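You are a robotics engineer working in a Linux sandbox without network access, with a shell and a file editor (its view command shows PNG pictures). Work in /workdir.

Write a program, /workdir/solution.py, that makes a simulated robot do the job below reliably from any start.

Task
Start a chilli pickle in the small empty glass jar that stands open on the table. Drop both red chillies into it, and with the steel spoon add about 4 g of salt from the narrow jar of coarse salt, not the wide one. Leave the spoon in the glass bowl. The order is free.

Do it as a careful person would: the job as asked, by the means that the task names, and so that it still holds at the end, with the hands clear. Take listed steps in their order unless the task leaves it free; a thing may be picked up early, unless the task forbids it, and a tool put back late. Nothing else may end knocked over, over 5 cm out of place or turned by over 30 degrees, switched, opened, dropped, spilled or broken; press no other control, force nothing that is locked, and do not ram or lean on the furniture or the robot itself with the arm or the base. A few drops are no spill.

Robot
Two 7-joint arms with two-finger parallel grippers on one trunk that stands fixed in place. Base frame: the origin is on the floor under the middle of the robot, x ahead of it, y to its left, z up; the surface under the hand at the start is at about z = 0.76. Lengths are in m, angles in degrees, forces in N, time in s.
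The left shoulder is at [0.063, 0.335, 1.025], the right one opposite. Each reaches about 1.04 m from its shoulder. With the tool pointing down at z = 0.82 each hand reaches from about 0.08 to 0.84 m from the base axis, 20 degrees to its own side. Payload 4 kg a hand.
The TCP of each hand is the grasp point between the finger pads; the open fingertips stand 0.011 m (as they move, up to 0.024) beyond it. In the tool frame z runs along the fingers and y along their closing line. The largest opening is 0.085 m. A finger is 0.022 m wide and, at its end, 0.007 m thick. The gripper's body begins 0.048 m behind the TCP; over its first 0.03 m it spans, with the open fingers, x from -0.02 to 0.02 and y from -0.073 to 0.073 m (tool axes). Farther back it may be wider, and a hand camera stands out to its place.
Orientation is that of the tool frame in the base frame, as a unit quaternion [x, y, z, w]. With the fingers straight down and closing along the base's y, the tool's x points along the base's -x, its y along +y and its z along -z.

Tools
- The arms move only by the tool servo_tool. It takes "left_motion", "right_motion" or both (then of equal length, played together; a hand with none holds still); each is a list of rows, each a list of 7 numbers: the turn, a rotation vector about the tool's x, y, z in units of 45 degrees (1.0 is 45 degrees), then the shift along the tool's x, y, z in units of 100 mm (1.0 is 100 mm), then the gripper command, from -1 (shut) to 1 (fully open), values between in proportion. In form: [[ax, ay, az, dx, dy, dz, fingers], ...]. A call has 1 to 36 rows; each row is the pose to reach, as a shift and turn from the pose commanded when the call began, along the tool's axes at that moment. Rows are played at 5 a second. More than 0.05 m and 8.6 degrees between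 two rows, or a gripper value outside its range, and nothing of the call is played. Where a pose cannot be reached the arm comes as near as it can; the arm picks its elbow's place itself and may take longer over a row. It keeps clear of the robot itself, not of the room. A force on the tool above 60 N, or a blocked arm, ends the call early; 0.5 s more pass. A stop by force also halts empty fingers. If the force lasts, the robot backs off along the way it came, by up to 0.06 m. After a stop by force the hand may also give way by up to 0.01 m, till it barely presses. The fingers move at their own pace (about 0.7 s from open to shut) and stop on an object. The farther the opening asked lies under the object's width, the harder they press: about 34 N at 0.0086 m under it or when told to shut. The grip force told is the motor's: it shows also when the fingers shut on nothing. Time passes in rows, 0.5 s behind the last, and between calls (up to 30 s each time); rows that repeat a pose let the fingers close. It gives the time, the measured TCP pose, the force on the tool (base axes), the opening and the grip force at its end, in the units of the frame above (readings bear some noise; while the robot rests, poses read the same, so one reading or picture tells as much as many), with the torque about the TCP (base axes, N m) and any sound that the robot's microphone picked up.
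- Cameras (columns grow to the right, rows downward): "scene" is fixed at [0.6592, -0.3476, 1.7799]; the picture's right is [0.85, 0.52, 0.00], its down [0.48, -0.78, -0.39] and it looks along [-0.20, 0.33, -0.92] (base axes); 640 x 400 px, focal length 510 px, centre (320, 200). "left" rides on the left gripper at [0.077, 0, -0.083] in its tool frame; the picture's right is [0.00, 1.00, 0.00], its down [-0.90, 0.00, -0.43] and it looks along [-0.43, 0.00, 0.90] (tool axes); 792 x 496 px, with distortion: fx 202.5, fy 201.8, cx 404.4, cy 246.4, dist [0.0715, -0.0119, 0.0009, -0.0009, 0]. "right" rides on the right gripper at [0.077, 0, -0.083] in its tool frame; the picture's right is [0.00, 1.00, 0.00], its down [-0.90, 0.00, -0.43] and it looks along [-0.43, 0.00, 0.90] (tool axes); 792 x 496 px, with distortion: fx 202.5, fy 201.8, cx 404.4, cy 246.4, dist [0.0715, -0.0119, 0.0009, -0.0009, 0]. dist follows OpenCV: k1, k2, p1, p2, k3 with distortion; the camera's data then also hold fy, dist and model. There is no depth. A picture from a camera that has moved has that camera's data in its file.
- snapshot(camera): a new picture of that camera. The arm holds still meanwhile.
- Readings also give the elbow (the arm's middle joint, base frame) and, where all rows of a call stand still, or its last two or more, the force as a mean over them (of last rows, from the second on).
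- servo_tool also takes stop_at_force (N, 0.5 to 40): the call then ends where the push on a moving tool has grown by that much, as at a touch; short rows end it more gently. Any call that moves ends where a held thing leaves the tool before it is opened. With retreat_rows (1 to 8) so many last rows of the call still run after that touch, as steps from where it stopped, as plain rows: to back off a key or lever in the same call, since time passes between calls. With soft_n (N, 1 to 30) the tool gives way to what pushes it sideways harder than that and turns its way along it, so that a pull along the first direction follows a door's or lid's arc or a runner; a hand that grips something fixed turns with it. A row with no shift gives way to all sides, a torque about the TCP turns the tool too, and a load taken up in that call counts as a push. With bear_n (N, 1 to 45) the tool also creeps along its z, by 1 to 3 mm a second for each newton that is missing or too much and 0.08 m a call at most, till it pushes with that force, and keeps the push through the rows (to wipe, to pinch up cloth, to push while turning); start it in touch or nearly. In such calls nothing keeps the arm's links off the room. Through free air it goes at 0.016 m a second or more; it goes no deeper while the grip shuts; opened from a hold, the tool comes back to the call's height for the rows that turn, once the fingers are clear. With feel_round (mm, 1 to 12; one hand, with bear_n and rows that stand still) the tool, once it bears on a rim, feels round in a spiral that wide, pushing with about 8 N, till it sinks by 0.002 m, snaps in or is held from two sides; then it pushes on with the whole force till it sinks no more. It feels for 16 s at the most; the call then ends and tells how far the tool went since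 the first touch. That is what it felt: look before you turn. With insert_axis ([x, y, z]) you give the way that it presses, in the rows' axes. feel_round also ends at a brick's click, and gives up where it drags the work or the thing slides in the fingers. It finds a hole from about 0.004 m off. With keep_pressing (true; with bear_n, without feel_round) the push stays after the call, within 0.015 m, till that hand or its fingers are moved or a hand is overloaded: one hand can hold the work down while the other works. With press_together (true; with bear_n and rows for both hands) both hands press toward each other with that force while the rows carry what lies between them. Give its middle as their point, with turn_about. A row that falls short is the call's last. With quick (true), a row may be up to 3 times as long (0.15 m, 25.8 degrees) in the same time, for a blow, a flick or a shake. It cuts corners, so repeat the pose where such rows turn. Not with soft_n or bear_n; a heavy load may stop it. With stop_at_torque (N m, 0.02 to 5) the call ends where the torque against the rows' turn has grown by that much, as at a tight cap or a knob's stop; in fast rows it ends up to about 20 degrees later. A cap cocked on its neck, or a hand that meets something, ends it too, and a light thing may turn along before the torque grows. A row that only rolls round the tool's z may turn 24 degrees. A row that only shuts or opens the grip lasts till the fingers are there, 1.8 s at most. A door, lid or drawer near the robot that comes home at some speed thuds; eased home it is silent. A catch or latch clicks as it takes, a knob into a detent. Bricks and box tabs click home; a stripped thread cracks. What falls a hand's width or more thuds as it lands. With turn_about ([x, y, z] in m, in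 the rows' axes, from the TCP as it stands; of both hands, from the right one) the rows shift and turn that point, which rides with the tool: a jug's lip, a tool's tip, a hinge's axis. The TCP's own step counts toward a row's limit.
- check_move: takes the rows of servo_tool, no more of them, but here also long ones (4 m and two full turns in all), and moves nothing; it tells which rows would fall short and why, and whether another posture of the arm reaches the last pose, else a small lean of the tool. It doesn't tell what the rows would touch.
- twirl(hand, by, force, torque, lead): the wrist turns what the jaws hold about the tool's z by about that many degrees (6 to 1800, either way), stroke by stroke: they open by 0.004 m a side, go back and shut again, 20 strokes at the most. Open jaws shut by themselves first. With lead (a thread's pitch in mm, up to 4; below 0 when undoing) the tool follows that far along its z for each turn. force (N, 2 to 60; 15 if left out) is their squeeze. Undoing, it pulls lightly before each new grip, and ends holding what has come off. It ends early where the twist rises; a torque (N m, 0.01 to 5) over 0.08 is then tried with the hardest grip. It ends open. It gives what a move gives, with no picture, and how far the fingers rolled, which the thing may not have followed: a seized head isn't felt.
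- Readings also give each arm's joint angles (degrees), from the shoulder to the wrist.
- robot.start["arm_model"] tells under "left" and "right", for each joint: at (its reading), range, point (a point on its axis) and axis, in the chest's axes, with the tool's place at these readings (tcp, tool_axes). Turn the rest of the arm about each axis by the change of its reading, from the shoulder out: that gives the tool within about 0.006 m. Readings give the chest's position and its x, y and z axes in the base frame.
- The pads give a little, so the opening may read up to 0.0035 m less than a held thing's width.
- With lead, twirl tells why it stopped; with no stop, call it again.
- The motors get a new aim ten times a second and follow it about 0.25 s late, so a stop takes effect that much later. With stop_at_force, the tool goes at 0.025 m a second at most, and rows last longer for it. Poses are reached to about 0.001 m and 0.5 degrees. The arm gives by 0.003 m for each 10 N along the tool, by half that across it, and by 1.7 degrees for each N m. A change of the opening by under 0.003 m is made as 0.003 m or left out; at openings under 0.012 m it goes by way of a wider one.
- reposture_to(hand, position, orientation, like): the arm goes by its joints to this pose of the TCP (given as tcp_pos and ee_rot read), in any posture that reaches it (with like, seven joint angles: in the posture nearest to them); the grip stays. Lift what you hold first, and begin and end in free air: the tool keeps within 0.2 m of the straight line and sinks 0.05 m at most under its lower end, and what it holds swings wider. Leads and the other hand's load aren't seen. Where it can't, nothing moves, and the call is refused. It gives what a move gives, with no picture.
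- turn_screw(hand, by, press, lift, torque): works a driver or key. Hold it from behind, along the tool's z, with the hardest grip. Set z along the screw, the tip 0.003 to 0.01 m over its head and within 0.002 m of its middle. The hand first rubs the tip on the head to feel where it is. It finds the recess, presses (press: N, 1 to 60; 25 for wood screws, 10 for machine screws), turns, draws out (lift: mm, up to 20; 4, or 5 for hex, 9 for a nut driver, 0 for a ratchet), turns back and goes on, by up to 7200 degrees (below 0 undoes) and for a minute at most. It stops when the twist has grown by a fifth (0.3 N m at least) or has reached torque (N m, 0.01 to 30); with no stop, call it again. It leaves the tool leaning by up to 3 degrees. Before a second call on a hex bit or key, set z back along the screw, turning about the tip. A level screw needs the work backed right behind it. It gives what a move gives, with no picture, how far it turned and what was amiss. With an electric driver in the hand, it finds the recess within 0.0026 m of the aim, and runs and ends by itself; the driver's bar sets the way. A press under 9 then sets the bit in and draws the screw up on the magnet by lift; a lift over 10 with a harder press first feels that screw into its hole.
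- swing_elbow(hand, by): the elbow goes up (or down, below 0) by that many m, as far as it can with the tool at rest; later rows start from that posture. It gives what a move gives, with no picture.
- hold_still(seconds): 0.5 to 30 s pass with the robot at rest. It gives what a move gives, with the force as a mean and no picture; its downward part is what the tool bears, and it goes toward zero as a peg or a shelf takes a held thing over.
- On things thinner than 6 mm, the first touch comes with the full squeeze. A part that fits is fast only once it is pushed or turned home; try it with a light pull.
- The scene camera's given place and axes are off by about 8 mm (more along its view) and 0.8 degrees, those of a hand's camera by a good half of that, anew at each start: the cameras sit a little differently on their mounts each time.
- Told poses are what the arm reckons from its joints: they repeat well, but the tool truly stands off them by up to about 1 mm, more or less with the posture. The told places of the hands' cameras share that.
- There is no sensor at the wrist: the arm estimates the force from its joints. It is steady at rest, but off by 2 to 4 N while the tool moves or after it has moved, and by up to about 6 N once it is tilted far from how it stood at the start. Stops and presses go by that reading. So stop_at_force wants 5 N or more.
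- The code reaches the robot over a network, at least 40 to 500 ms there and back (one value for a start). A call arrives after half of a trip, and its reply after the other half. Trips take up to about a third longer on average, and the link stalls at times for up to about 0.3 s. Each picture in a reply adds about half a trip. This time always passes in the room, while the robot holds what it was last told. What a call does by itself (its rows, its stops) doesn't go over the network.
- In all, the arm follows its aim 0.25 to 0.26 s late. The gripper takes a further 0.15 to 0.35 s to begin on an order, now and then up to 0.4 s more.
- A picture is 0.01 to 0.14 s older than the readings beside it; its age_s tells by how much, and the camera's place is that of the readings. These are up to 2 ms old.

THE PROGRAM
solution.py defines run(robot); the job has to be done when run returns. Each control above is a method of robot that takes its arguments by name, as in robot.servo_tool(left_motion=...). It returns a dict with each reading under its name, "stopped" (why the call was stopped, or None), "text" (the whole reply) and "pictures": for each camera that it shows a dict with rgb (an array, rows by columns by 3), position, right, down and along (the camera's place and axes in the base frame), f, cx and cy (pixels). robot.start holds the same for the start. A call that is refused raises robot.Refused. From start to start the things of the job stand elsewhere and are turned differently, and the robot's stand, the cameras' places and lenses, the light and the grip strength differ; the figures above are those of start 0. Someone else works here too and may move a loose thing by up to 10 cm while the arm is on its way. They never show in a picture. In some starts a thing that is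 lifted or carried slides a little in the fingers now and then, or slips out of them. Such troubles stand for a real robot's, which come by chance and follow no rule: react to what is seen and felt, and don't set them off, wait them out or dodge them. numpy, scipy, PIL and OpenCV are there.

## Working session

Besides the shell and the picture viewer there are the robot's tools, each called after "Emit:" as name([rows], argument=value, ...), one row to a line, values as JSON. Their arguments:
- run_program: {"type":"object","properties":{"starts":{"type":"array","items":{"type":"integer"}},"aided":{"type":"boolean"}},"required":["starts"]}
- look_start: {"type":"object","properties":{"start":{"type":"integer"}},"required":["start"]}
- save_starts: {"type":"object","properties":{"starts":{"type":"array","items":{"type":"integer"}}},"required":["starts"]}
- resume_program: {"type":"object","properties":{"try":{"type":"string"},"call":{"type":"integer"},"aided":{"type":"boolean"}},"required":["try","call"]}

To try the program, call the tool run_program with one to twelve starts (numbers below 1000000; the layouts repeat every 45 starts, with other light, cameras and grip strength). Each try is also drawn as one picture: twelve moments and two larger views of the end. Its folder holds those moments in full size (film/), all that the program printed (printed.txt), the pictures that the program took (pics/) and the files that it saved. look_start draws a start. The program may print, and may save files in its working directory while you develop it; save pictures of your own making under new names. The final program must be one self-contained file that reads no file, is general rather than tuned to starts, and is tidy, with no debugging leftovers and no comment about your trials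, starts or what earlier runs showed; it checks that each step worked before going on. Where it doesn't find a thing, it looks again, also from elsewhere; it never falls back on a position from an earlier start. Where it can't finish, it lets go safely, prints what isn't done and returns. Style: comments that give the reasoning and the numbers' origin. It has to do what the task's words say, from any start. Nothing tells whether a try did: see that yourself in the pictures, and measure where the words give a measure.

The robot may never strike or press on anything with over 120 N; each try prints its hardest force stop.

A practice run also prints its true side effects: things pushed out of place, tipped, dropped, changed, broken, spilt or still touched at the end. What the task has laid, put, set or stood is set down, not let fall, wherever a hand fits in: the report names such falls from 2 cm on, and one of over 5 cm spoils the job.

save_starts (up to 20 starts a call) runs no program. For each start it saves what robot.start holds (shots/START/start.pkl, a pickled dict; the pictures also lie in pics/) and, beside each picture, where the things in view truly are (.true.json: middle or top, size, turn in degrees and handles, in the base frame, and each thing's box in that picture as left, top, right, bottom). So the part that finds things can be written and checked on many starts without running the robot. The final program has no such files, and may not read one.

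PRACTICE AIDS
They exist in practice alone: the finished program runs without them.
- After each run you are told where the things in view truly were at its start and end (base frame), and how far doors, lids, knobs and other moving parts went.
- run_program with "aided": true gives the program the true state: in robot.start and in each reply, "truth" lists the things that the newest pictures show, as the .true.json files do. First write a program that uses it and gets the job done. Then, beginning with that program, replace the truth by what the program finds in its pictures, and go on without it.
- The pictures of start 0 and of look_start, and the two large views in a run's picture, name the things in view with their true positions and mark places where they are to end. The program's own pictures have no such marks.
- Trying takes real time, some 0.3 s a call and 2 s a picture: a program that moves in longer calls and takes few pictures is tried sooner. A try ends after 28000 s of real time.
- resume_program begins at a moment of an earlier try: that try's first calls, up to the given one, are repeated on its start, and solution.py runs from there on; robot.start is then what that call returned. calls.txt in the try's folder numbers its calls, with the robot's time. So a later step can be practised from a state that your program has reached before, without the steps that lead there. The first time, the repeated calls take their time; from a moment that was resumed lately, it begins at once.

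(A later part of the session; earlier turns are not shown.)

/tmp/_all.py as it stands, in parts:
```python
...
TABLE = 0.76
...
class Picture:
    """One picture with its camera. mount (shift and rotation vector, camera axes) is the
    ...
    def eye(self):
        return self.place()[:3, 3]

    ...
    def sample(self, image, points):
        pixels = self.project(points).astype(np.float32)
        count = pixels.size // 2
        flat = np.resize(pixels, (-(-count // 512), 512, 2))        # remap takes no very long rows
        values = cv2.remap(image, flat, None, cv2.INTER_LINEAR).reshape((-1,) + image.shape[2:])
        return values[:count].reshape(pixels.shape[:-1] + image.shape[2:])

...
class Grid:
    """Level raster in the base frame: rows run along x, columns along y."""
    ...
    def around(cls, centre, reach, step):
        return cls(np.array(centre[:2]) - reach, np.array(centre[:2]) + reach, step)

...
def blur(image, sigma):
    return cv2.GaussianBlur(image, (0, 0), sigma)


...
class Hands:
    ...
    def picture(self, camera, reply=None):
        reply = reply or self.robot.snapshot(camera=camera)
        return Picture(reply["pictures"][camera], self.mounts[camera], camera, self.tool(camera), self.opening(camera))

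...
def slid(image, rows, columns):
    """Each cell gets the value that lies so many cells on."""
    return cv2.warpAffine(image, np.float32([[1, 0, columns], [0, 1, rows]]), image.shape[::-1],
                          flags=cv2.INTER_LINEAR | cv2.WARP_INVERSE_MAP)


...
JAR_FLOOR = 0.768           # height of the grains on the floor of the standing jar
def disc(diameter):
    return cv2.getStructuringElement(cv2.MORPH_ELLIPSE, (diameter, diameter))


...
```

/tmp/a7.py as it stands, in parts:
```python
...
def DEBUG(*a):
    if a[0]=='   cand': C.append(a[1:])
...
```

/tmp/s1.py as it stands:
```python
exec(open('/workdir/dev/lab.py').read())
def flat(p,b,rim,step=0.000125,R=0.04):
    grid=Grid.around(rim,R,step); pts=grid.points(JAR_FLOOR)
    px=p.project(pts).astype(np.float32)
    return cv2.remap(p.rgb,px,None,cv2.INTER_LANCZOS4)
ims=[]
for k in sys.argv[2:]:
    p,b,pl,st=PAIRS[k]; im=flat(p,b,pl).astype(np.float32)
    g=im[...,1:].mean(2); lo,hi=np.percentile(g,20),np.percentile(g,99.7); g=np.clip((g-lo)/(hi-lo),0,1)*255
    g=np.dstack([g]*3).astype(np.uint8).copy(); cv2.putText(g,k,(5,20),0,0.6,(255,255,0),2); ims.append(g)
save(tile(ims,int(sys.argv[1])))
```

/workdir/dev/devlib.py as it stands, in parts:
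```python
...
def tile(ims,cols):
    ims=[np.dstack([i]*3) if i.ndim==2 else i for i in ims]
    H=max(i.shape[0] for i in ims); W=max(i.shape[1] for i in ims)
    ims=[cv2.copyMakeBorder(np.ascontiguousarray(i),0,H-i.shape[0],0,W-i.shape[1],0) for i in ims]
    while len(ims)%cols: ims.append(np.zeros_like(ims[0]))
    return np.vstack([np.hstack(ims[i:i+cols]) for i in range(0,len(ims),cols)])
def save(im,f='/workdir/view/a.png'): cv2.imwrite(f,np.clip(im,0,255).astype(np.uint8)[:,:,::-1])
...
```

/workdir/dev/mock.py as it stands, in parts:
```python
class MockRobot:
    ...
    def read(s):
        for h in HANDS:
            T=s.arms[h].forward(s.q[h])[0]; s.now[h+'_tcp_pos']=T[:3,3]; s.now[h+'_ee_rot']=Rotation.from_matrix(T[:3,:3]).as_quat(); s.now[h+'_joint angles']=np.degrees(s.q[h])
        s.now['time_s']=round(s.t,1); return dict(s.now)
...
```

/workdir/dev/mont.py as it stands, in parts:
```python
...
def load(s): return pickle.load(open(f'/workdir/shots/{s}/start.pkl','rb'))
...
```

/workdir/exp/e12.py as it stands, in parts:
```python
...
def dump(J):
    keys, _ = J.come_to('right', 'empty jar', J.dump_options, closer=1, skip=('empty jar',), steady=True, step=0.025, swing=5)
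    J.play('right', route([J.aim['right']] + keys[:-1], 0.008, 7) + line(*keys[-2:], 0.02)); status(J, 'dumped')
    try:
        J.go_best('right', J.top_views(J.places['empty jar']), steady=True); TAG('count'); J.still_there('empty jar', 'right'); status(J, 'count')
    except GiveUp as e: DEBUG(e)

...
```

View /workdir/view/b1.png

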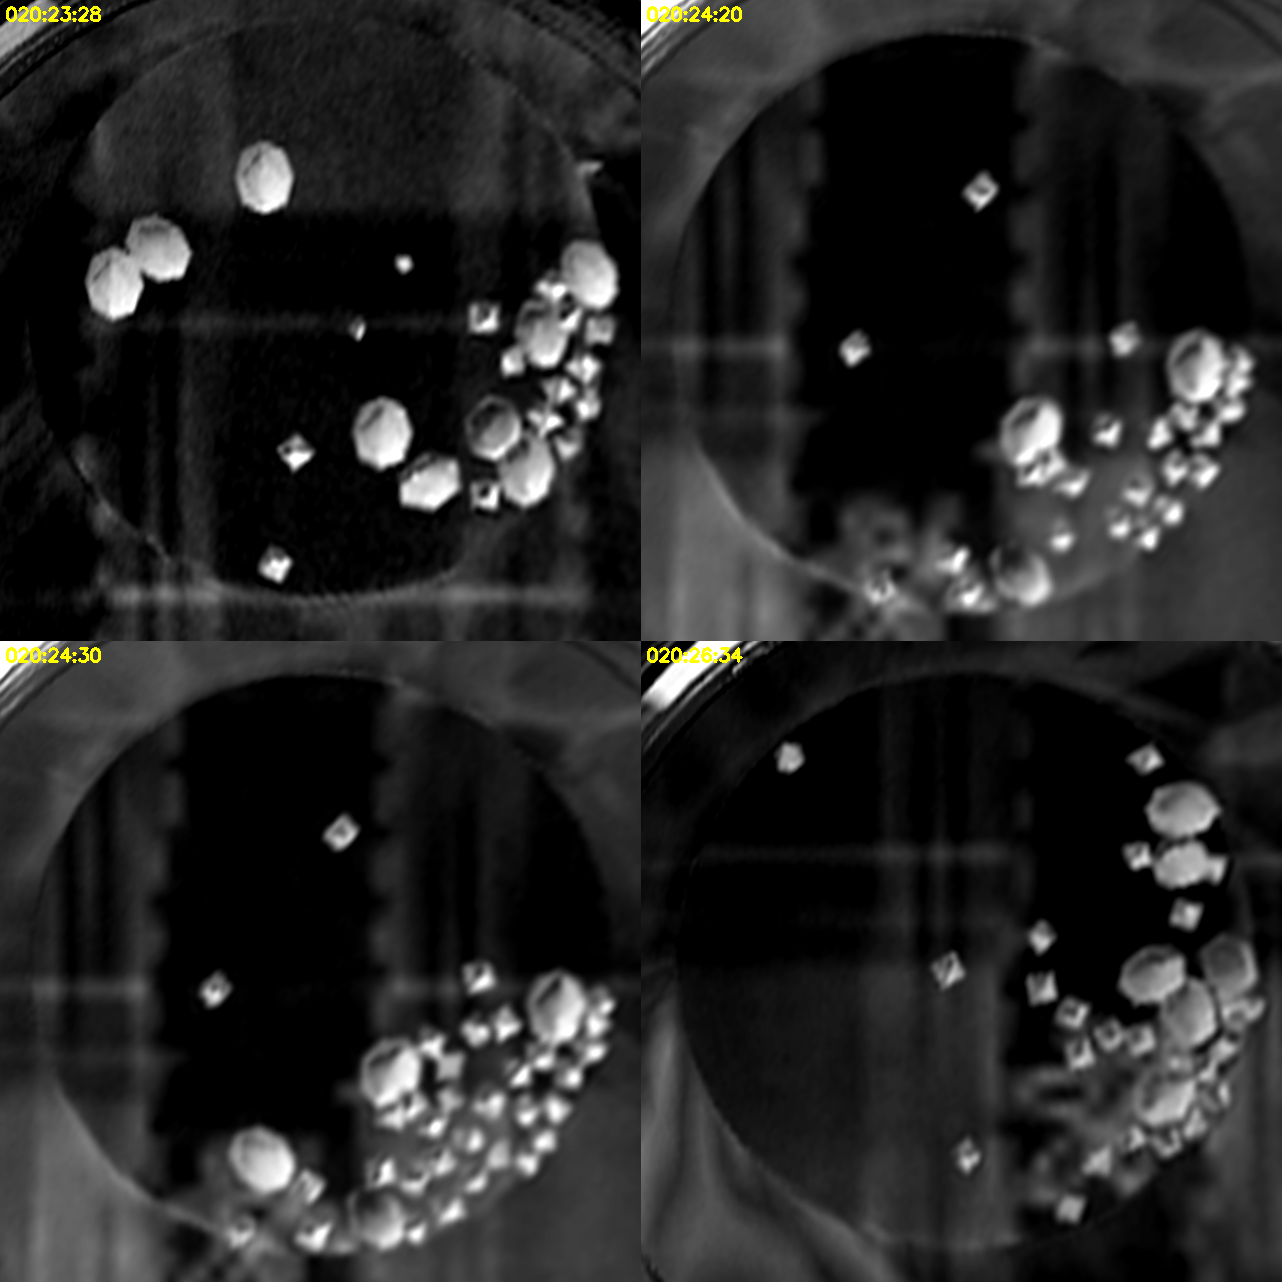

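View /workdir/view/b2.png

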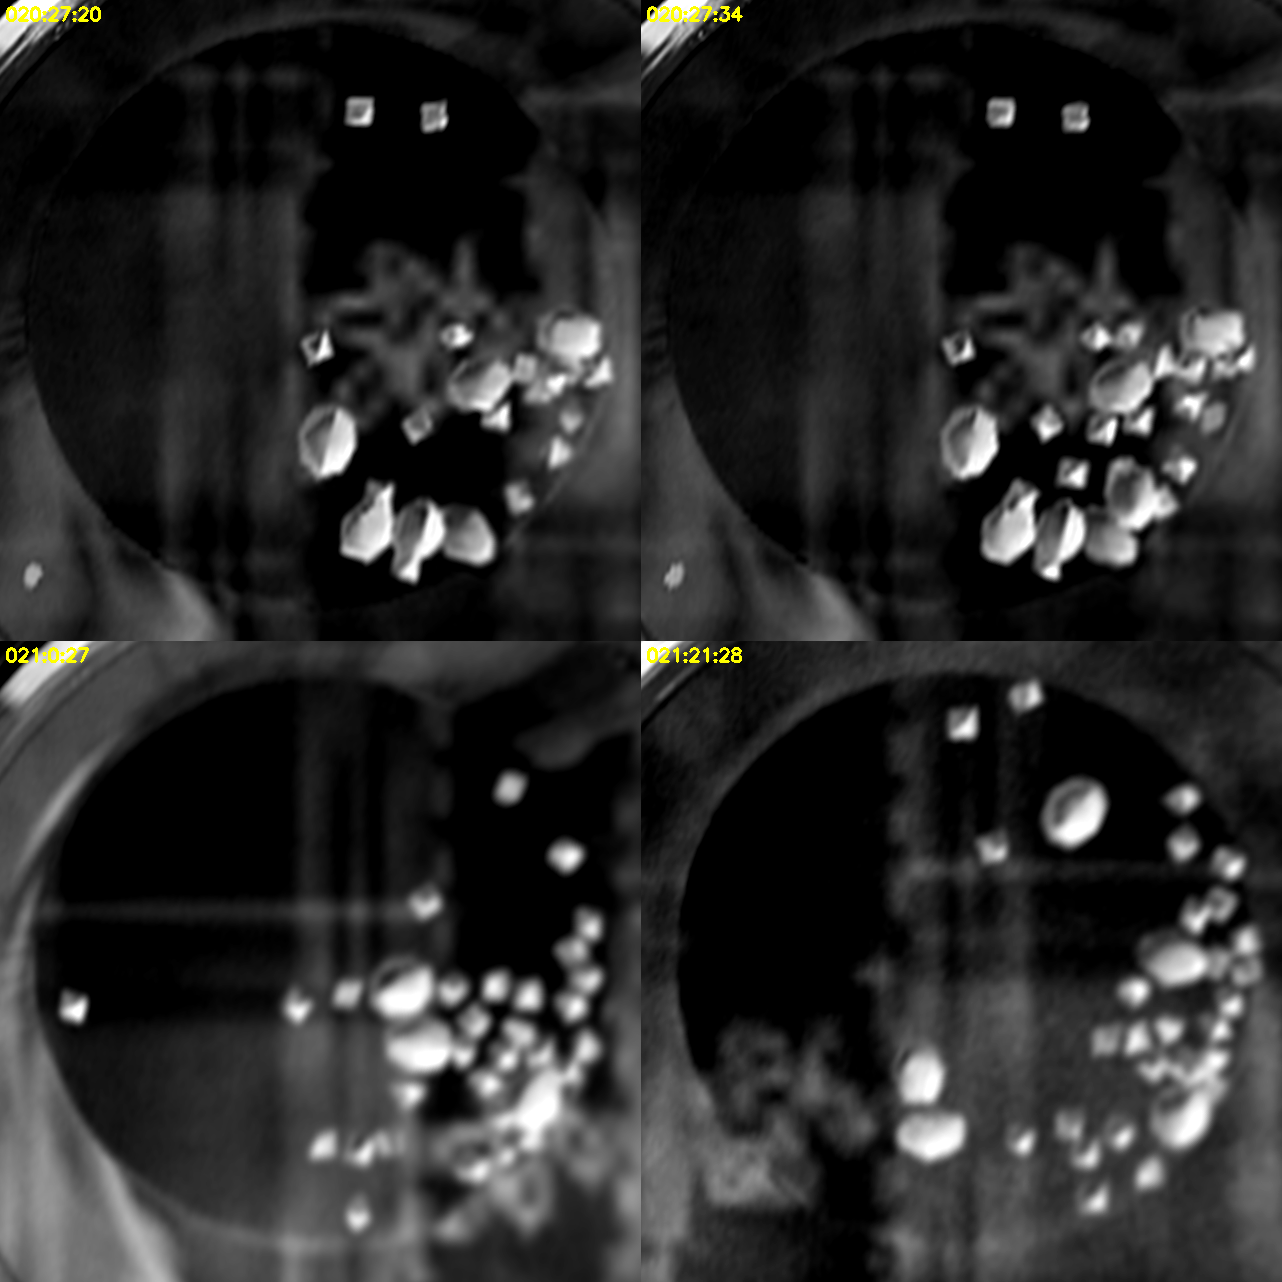

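View /workdir/view/b3.png

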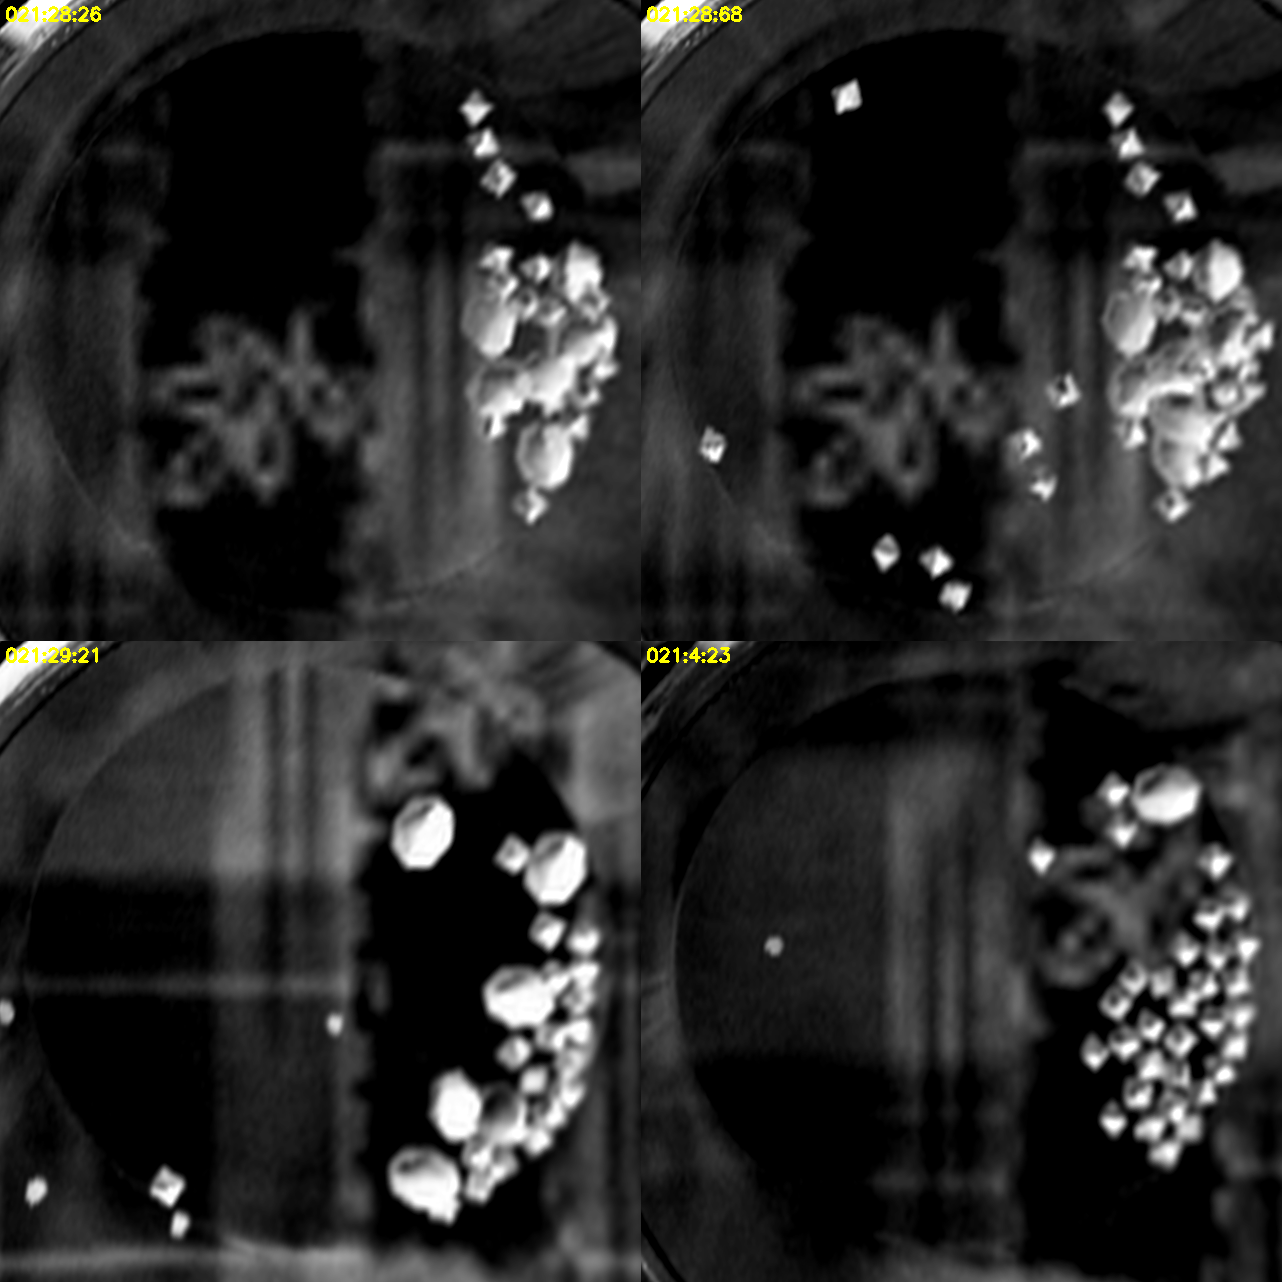

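View /workdir/view/b4.png

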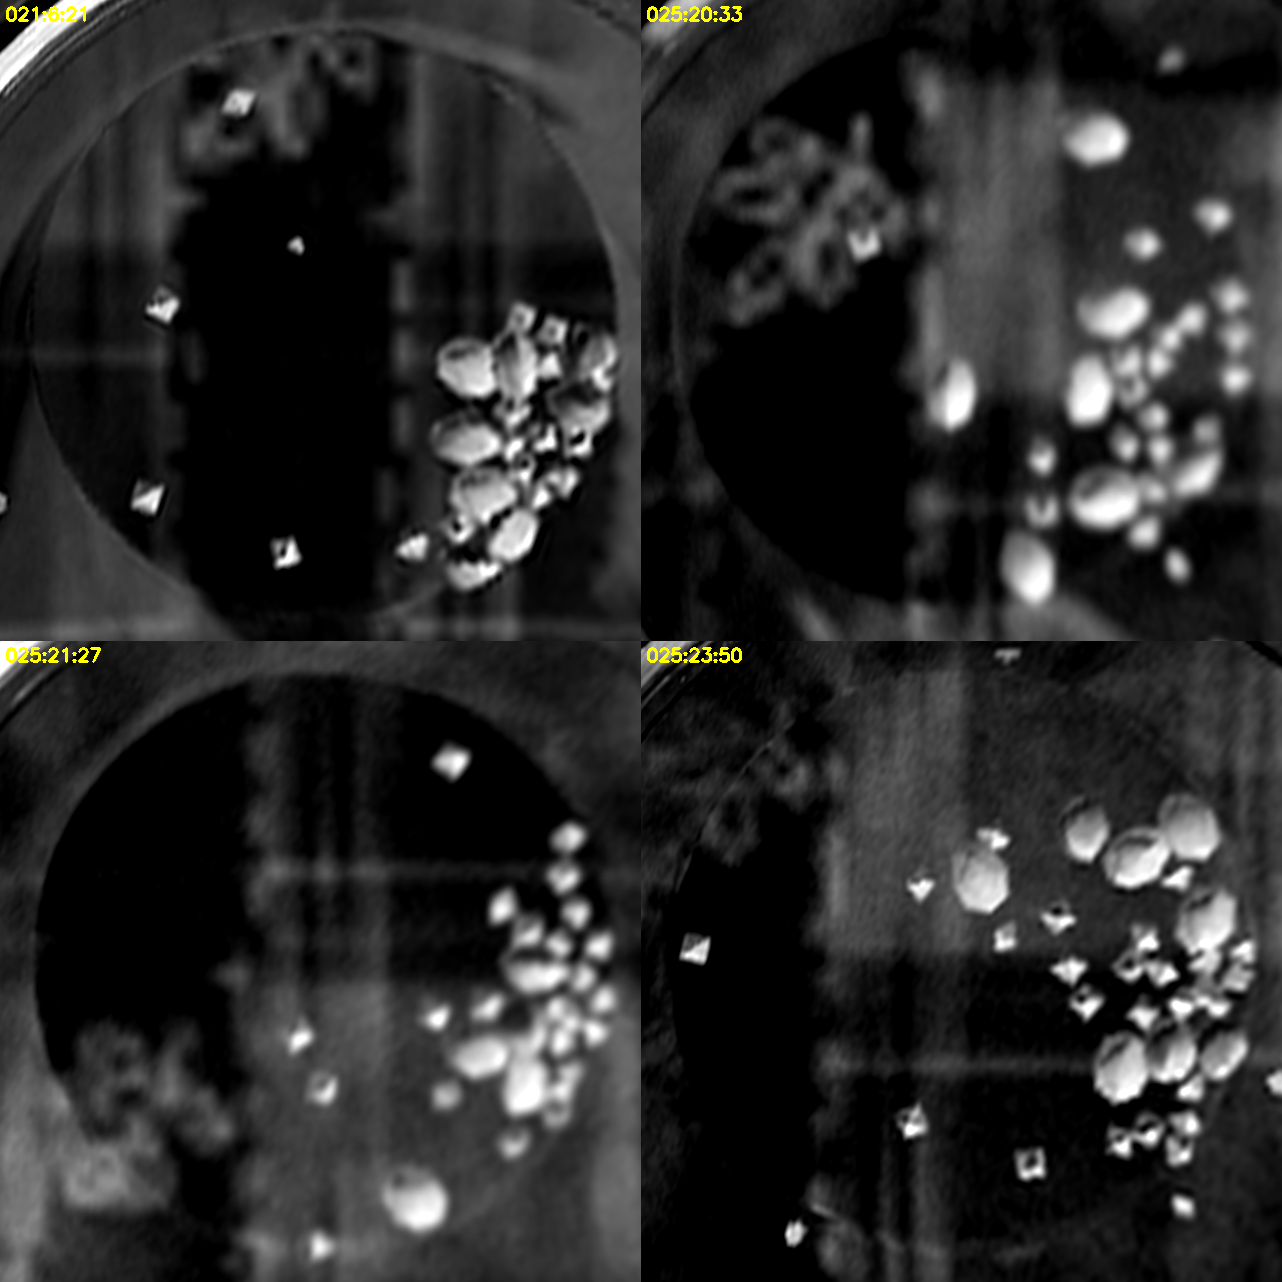

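View /workdir/view/b5.png

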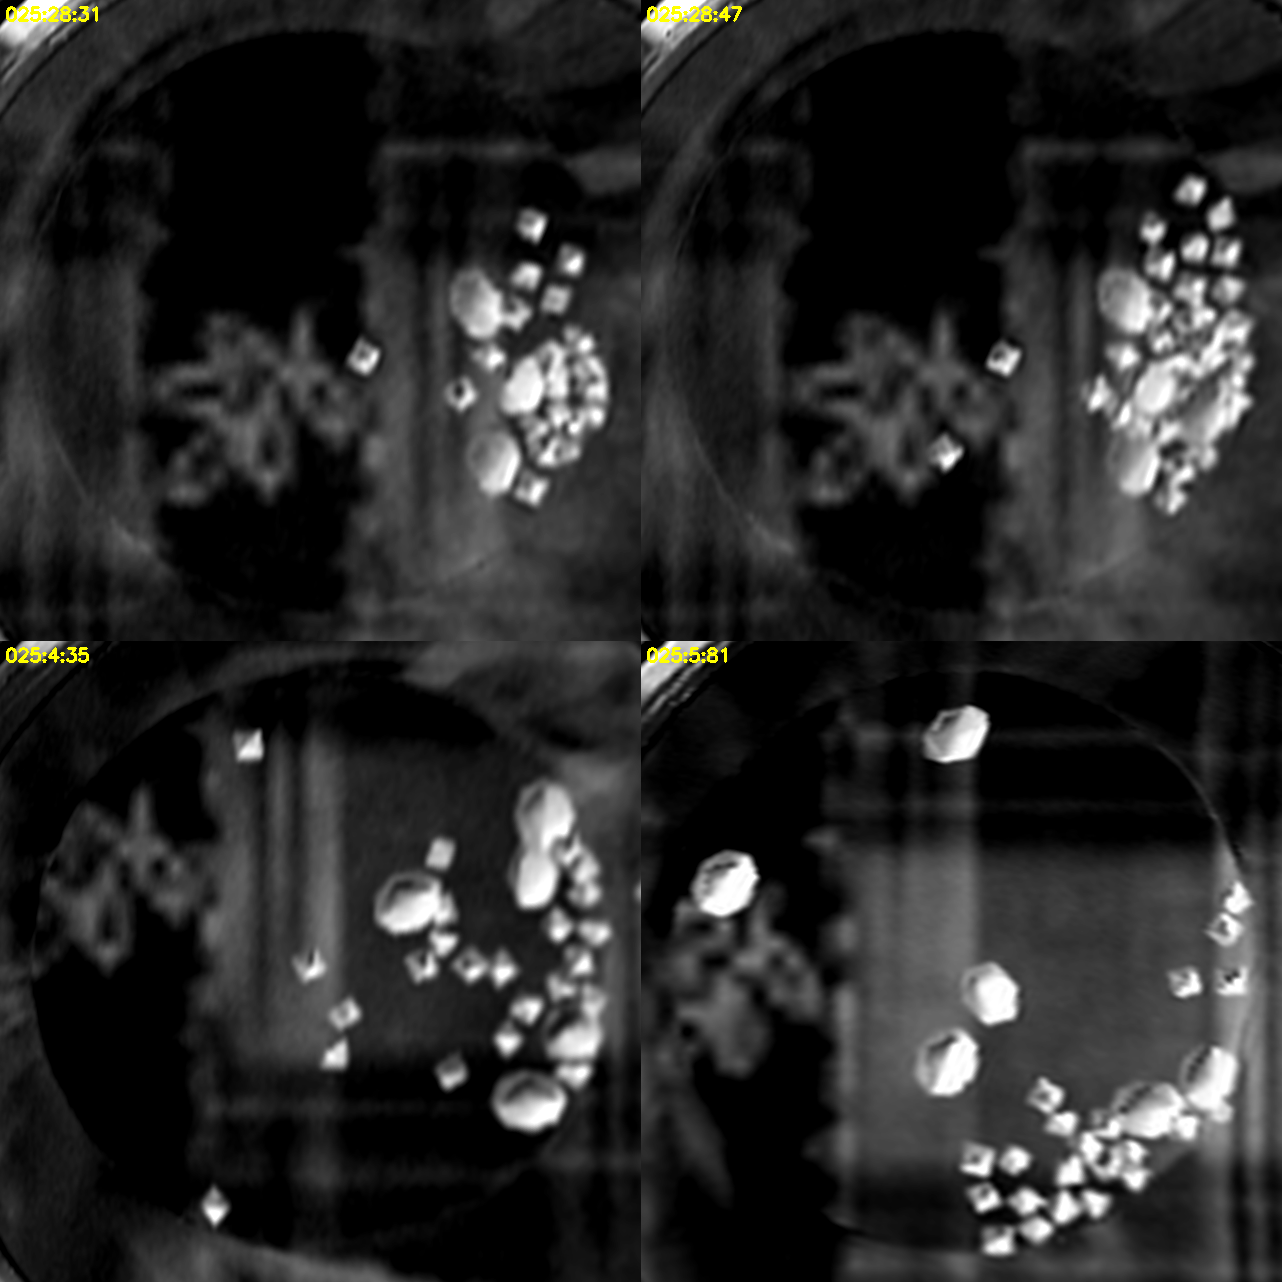

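```bash
cd /workdir && cat > dev/lab.py <<'E'
exec(open('/workdir/dev/devlib.py').read()); DEBUG=lambda *a:None
LAB={'020:23:28':(9,15),'020:24:20':(3,23),'020:24:30':(4,36),'020:26:20':(6,16),'020:26:34':(6,25),'020:27:20':(6,15),'020:27:34':(7,19),
'021:0:27':(3,30),'021:21:20':(2,26),'021:21:28':(5,27),'021:29:21':(6,21),'021:4:23':(1,33),'021:47:20':(2,28),'021:6:21':(7.5,18),
'025:20:33':(7,19),'025:21:27':(4,25),'025:23:50':(8,24),'025:28:31':(3,23),'025:28:47':(4,33),'021:28:26':(6,19),'021:28:68':(7,29),'025:4:35':(5,25),'025:5:81':(6,21),'025:29:40':(2,26)}
G={k:.32*b+.082*s for k,(b,s) in LAB.items()}
def mk(d):
    p=Picture.__new__(Picture); p.__dict__.update(d); return p
PAIRS={k:(mk(a),mk(b),pl,st) for k,(a,b,pl,st) in pickle.load(open('/workdir/dev/pairs2.pkl','rb')).items()}
E
cat > /tmp/s2.py <<'E'
exec(open('/workdir/dev/lab.py').read())
def prep(picture,bare,rim):
    grid = Grid.around(rim, 0.05, 0.00025)
    points = grid.points(TABLE)
    scale = (picture.eye[2] - JAR_FLOOR) / (picture.eye[2] - TABLE)
    floor = np.linalg.norm((picture.eye + scale * (points - picture.eye) - rim)[..., :2], axis=-1) < 0.0368
    now, then = (blur(p.sample(np.float32(p.rgb[..., 1:].mean(2)), points), 0.8) + 8 for p in (picture, bare))
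    def misfit(shift):
        change = np.log(now / slid(then, *shift).clip(1))[floor]
        return np.mean(np.minimum(np.abs(change - np.median(change)), 0.1))
    then = slid(then, *min(itertools.product(range(-5, 6), repeat=2), key=misfit)).clip(1)
    change = np.log(now / then)
    light = np.median(change[floor])
    for _ in range(2):
        cloth = np.float32(floor & (cv2.dilate(np.uint8(np.abs(change - light) > 0.1), disc(5)) == 0))
        light = blur(change * cloth, 24) / (blur(cloth, 24) + 1e-9)
    return now,then*np.exp(light),floor,(0.25*scale)**2
pickle.dump({k:prep(*PAIRS[k][:3]) for k in PAIRS},open('/tmp/prep.pkl','wb'))
E
python3 /tmp/s2.py
cat > /tmp/s3.py <<'E'
exec(open('/workdir/dev/lab.py').read())
PR=pickle.load(open('/tmp/prep.pkl','rb')); K=list(G); y=np.array([G[k] for k in K]); st=np.array([k.split(':')[1] for k in K])
def mask(k,frac,wd,close,sm):
    now,then,floor,a=PR[k]; brighter=floor&(np.log(now/then)>0.1)
    d=now-then
    if sm: d=blur(d,sm); now=blur(now,sm); then=now-d
    white=cv2.dilate(now*brighter,disc(wd))
    salt=np.uint8(brighter&(d>frac*(white-then)))
    salt=cv2.morphologyEx(salt,cv2.MORPH_CLOSE,disc(3))
    parts,count=ndimage.label(cv2.morphologyEx(salt,cv2.MORPH_OPEN,disc(5)))
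    peaks=ndimage.maximum(now,parts,np.arange(1,count+1))
    g=np.uint8(np.isin(parts,1+np.flatnonzero(peaks>0.75*np.percentile(now[parts>0],95))))
    return cv2.morphologyEx(g,cv2.MORPH_CLOSE,disc(close)),a
def feats(k,*p):
    m,a=mask(k,*p); dt=cv2.distanceTransform(m,cv2.DIST_L2,5)
    return [m.sum()*a, (m-cv2.erode(m,disc(3))).sum()*np.sqrt(a), (dt>9).sum()*a, ndimage.label(m)[1]]
def loo(X):
    r=np.zeros(len(y))
    for s in set(st):
        t=st!=s; c=np.linalg.lstsq(X[t]/y[t,None],np.ones(t.sum()),rcond=None)[0]; r[~t]=X[~t]@c/y[~t]-1
    return r
if __name__=='__main__':
  res=[]
  for p in itertools.product((0.2,0.3,0.4,0.5,0.6),(13,25),(3,7,11,15),(0,2)):
    F=np.array([feats(k,*p) for k in K])
    for cols in ([0],[0,1],[0,2],[0,3],[0,1,2]):
        r=loo(F[:,cols]); res.append((r.std().round(3),np.abs(r).max().round(2),p,cols,np.linalg.lstsq(F[:,cols]/y[:,None],np.ones(len(y)),rcond=None)[0].round(5)))
  res.sort(key=lambda r:r[0])
  for n in (1,2,3):
    for r in [r for r in res if len(r[3])==n][:8]: print(r)
  print([r for r in res if r[2]==(0.3,13,3,0)])
E
python3 /tmp/s3.py
```

```text
(np.float64(0.117), np.float64(0.22), (0.5, 13, 15, 2), [0], array([0.00759]))
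(np.float64(0.127), np.float64(0.25), (0.5, 13, 11, 2), [0], array([0.00833]))
(np.float64(0.13), np.float64(0.27), (0.4, 13, 11, 2), [0], array([0.00674]))
(np.float64(0.131), np.float64(0.25), (0.4, 13, 15, 2), [0], array([0.00629]))
(np.float64(0.136), np.float64(0.27), (0.3, 25, 11, 2), [0], array([0.00654]))
(np.float64(0.137), np.float64(0.27), (0.5, 13, 7, 2), [0], array([0.0089]))
(np.float64(0.138), np.float64(0.26), (0.3, 25, 15, 0), [0], array([0.0065]))
(np.float64(0.138), np.float64(0.26), (0.3, 25, 15, 2), [0], array([0.00614]))
(np.float64(0.119), np.float64(0.26), (0.5, 13, 15, 2), [0, 3], array([0.00691, 0.04556]))
(np.float64(0.126), np.float64(0.22), (0.5, 13, 15, 2), [0, 1], array([ 0.00761, -0.00005]))
(np.float64(0.13), np.float64(0.24), (0.3, 13, 15, 2), [0, 2], array([0.00409, 0.00402]))
(np.float64(0.13), np.float64(0.24), (0.5, 13, 11, 2), [0, 1], array([0.00707, 0.00228]))
(np.float64(0.13), np.float64(0.26), (0.5, 13, 11, 2), [0, 3], array([0.00782, 0.02517]))
(np.float64(0.13), np.float64(0.25), (0.5, 13, 15, 2), [0, 2], array([0.0073 , 0.00115]))
(np.float64(0.131), np.float64(0.27), (0.5, 13, 11, 0), [0, 3], array([0.00711, 0.07622]))
(np.float64(0.133), np.float64(0.24), (0.2, 25, 15, 2), [0, 2], array([0.0037 , 0.00443]))
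(np.float64(0.103), np.float64(0.29), (0.2, 13, 11, 0), [0, 1, 2], array([-0.01185,  0.02908,  0.02173]))
(np.float64(0.103), np.float64(0.3), (0.3, 13, 15, 2), [0, 1, 2], array([-0.0097 ,  0.02483,  0.01904]))
(np.float64(0.104), np.float64(0.22), (0.2, 25, 15, 2), [0, 1, 2], array([-0.01009,  0.0255 ,  0.01922]))
(np.float64(0.108), np.float64(0.21), (0.3, 13, 11, 0), [0, 1, 2], array([-0.00651,  0.01965,  0.01726]))
(np.float64(0.109), np.float64(0.25), (0.2, 13, 15, 0), [0, 1, 2], array([-0.01115,  0.02742,  0.02   ]))
(np.float64(0.113), np.float64(0.23), (0.2, 25, 11, 0), [0, 1, 2], array([-0.01114,  0.02733,  0.02251]))
(np.float64(0.115), np.float64(0.24), (0.3, 13, 11, 2), [0, 1, 2], array([-0.00937,  0.02443,  0.01975]))
(np.float64(0.117), np.float64(0.29), (0.2, 25, 15, 0), [0, 1, 2], array([-0.00696,  0.02017,  0.01613]))
[(np.float64(0.146), np.float64(0.31), (0.3, 13, 3, 0), [0, 3], array([0.00547, 0.06875])), (np.float64(0.146), np.float64(0.32), (0.3, 13, 3, 0), [0, 1, 2], array([-0.00186,  0.01254,  0.01706])), (np.float64(0.151), np.float64(0.29), (0.3, 13, 3, 0), [0, 1], array([0.00343, 0.00609])), (np.float64(0.157), np.float64(0.3), (0.3, 13, 3, 0), [0], array([0.00695])), (np.float64(0.159), np.float64(0.3), (0.3, 13, 3, 0), [0, 2], array([ 0.00698, -0.00036]))]
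```

```bash
cd /workdir && cat > /tmp/s4.py <<'E'
exec(open('/tmp/s3.py').read().split("if __name__")[0])
F=np.array([feats(k,0.5,13,15,2) for k in K])
ims=[]
for k,f in zip(K,F):
    now,then,floor,a=PR[k]; m,_=mask(k,0.3,13,3,0)
    parts,n=ndimage.label(m); ar=np.bincount(parts.ravel())[1:]*a
    sm=[i for i in range(n) if 6<ar[i]<24]; bg=[i for i in range(n) if 30<ar[i]<62]
    print(k,'ratio %.2f'%(0.00759*f[0]/G[k]),'small',np.round(ar[sm],1),'big',np.round(ar[bg],1))
    row=[]
    for i in (sm[:5]+bg[:2]):
        c=np.round(ndimage.center_of_mass(parts==i+1)).astype(int); w=now[c[0]-24:c[0]+24,c[1]-24:c[1]+24]
        row.append(cv2.resize((w-then[floor].min())/(w.max()-then[floor].min())*255,None,fx=2,fy=2,interpolation=cv2.INTER_CUBIC))
    while len(row)<7: row.append(np.zeros((96,96),np.float32))
    r=np.clip(np.hstack(row),0,255).astype(np.uint8).copy(); cv2.putText(r,k,(2,10),0,0.4,255,1); ims.append(r)
save(tile(ims,2))
E
python3 /tmp/s4.py
```

```text
020:23:28 ratio 1.02 small [10.9 12.3 10.2] big [51.9 54.  41. ]
020:24:20 ratio 0.94 small [14.  11.6 11.5 11.3 18.5  6.4  6.5  9.1 12.2  6.8] big [38.3]
020:24:30 ratio 1.00 small [13.8 13.4 11.6 23.  10.6 10.  10.2 10.2] big [55.2 32.2 42.2 55.7]
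020:26:20 ratio 0.99 small [10.6 10.5 11.8 11.3 12.1 10.8 12.1  9.5] big []
020:26:34 ratio 0.98 small [10.6 11.7 12.4  9.7 12.6 13.9 13.4 10.3  9.1 10.  10.3] big []
020:27:20 ratio 0.89 small [14.  13.3  9.6 11.   8.4 12.6  9.4 11.4] big [51.8]
020:27:34 ratio 0.94 small [13.4 13.3 20.1 12.5 19.9 11.7 10.  12.9] big [51.6]
021:0:27 ratio 1.08 small [14.7 15.7 15.2 11.7 12.  11.6 23.5 12.6] big []
021:21:20 ratio 1.01 small [14.1 14.9 14.4 15.7 14.8 12.   8.1 13. ] big [59.8 39.8]
021:21:28 ratio 0.95 small [13.9 15.2 13.9 15.4 14.5  7.7 11.4 10.3] big [59.7 41.8]
021:29:21 ratio 1.11 small [13.2] big [60.8 55.3]
021:4:23 ratio 1.17 small [ 8.8 22.4 15.5 10.7] big []
021:47:20 ratio 1.21 small [14.8 16.6 15.5 19.3 16.9 14.1 15.5] big [51.9 43.3]
021:6:21 ratio 0.85 small [ 9.6  8.   6.5 13.6 13.4  9.2 10.  10.7 20.8] big []
025:20:33 ratio 1.11 small [16.3 15.4 14.1 13.5] big [51.7 51.3 39. ]
025:21:27 ratio 1.00 small [14.5 13.6  8.2  8.6 14.  11.6 14.4  8.1] big [55.7]
025:23:50 ratio 0.94 small [ 7.4  8.8 12.2 10.6 10.2 10.6 13.3] big [57.8 32.8 37. ]
025:28:31 ratio 0.87 small [11.8  9.6 10.1 10.5 13.3  8.5 12.3 11.2] big [57.2]
025:28:47 ratio 0.94 small [11.6 22.9 12.9 10.  12.5 12.9] big [36.9]
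021:28:26 ratio 0.82 small [10.3  8.5 12.7 11. ] big []
021:28:68 ratio 0.82 small [11.3 10.   9.6 12.4 11.7 11.9 10.   7.9 10.7  9.9 10.5] big []
025:4:35 ratio 0.91 small [12.  12.   9.4 22.5 11.6  9.  13.6 10.3] big []
025:5:81 ratio 0.98 small [19.1 11.1  6.7] big [46.6 55.2 40.  42.8]
025:29:40 ratio 1.19 small [13.9 12.1 14.5 12.6 14.2] big [54.3 49.2]
```

View /workdir/view/a.png

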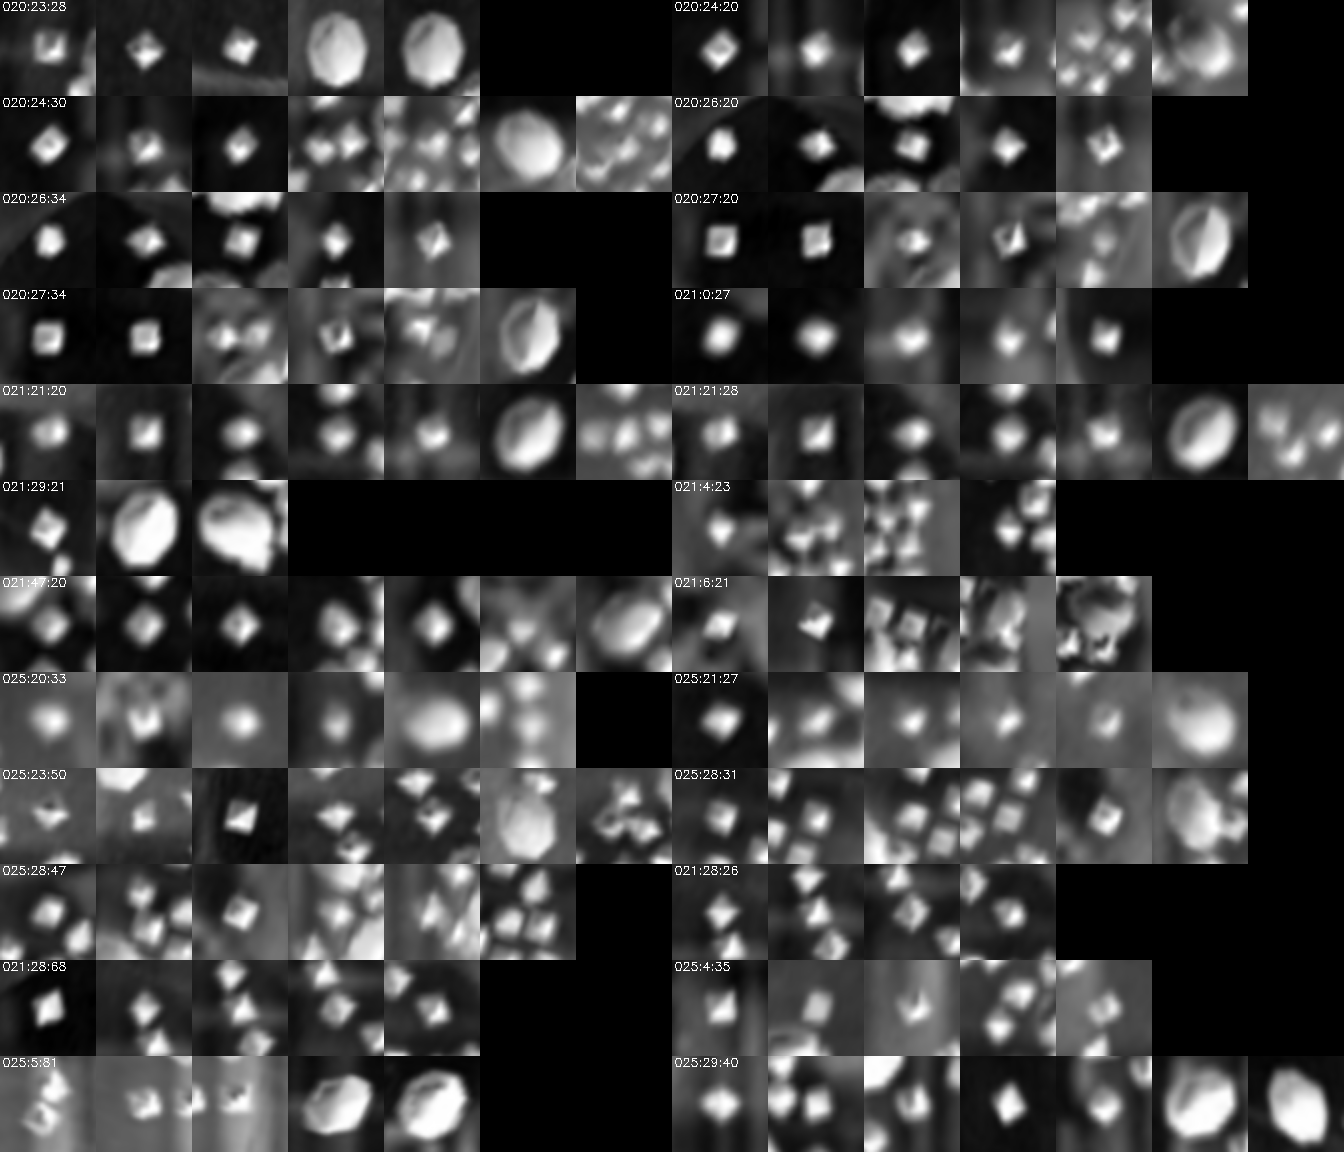

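```bash
cd /workdir && cat > /tmp/s5.py <<'E'
exec(open('/workdir/dev/lab.py').read())
def prep(picture,bare,rim):
    grid = Grid.around(rim, 0.05, 0.00025)
    points = grid.points(TABLE)
    scale = (picture.eye[2] - JAR_FLOOR) / (picture.eye[2] - TABLE)
    floor = np.linalg.norm((picture.eye + scale * (points - picture.eye) - rim)[..., :2], axis=-1) < 0.0368
    N,T = (blur(p.sample(np.float32(p.rgb), points), 0.8) for p in (picture, bare))
    now,then=N[...,1:].mean(2)+8,T[...,1:].mean(2)+8
    def misfit(shift):
        change = np.log(now / slid(then, *shift).clip(1))[floor]
        return np.mean(np.minimum(np.abs(change - np.median(change)), 0.1))
    sh=min(itertools.product(range(-5, 6), repeat=2), key=misfit)
    then = slid(then, *sh).clip(1); T=np.dstack([slid(T[...,c].copy(),*sh) for c in range(3)]).clip(1)
    change = np.log(now / then)
    light = np.median(change[floor])
    for _ in range(2):
        cloth = np.float32(floor & (cv2.dilate(np.uint8(np.abs(change - light) > 0.1), disc(5)) == 0))
        light = blur(change * cloth, 24) / (blur(cloth, 24) + 1e-9)
    gain=np.dstack([blur(np.log((N[...,c]+1)/(T[...,c]+1))*cloth,24)/(blur(cloth,24)+1e-9) for c in range(3)])
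    return N,T*np.exp(gain),floor,(0.25*scale)**2
pickle.dump({k:prep(*PAIRS[k][:3]) for k in PAIRS},open('/tmp/prep3.pkl','wb'))
E
python3 /tmp/s5.py
cat > /tmp/s6.py <<'E'
exec(open('/tmp/s3.py').read().split("if __name__")[0])
P3=pickle.load(open('/tmp/prep3.pkl','rb'))
def alpha(k):
    N,T,floor,a=P3[k]; m,_=mask(k,0.6,13,3,0); core=cv2.erode(m,disc(3))>0
    ok=core&(N.max(2)<245)
    w=np.percentile((N[...,0]/N[...,1:].mean(2))[ok],20)
    Cn,Ct=(X[...,0]-w*X[...,1:].mean(2) for X in (N,T))
    return Cn,Ct,w
if __name__=='__main__':
  ims=[]
  for k in sys.argv[1:]:
    N,T,floor,a=P3[k]; Cn,Ct,w=alpha(k); al=1-Cn/Ct
    print(k,round(w,2),np.percentile(Ct[floor],[1,10,50,90]).round())
    c=lambda x:x[30:370,30:370]
    ims+= [c(N),c(np.dstack([Ct*3]*3)),c(np.dstack([Cn*3]*3)),c(np.dstack([(al*floor*200+30)]*3))]
  save(tile(ims,4))
E
python3 /tmp/s6.py 020:24:30 021:47:20 021:6:21 025:29:40
```

```text
020:24:30 0.94 [11. 16. 21. 27.]
021:47:20 1.09 [ 7. 10. 16. 24.]
021:6:21 0.97 [10. 13. 21. 30.]
025:29:40 1.04 [17. 30. 40. 56.]
```

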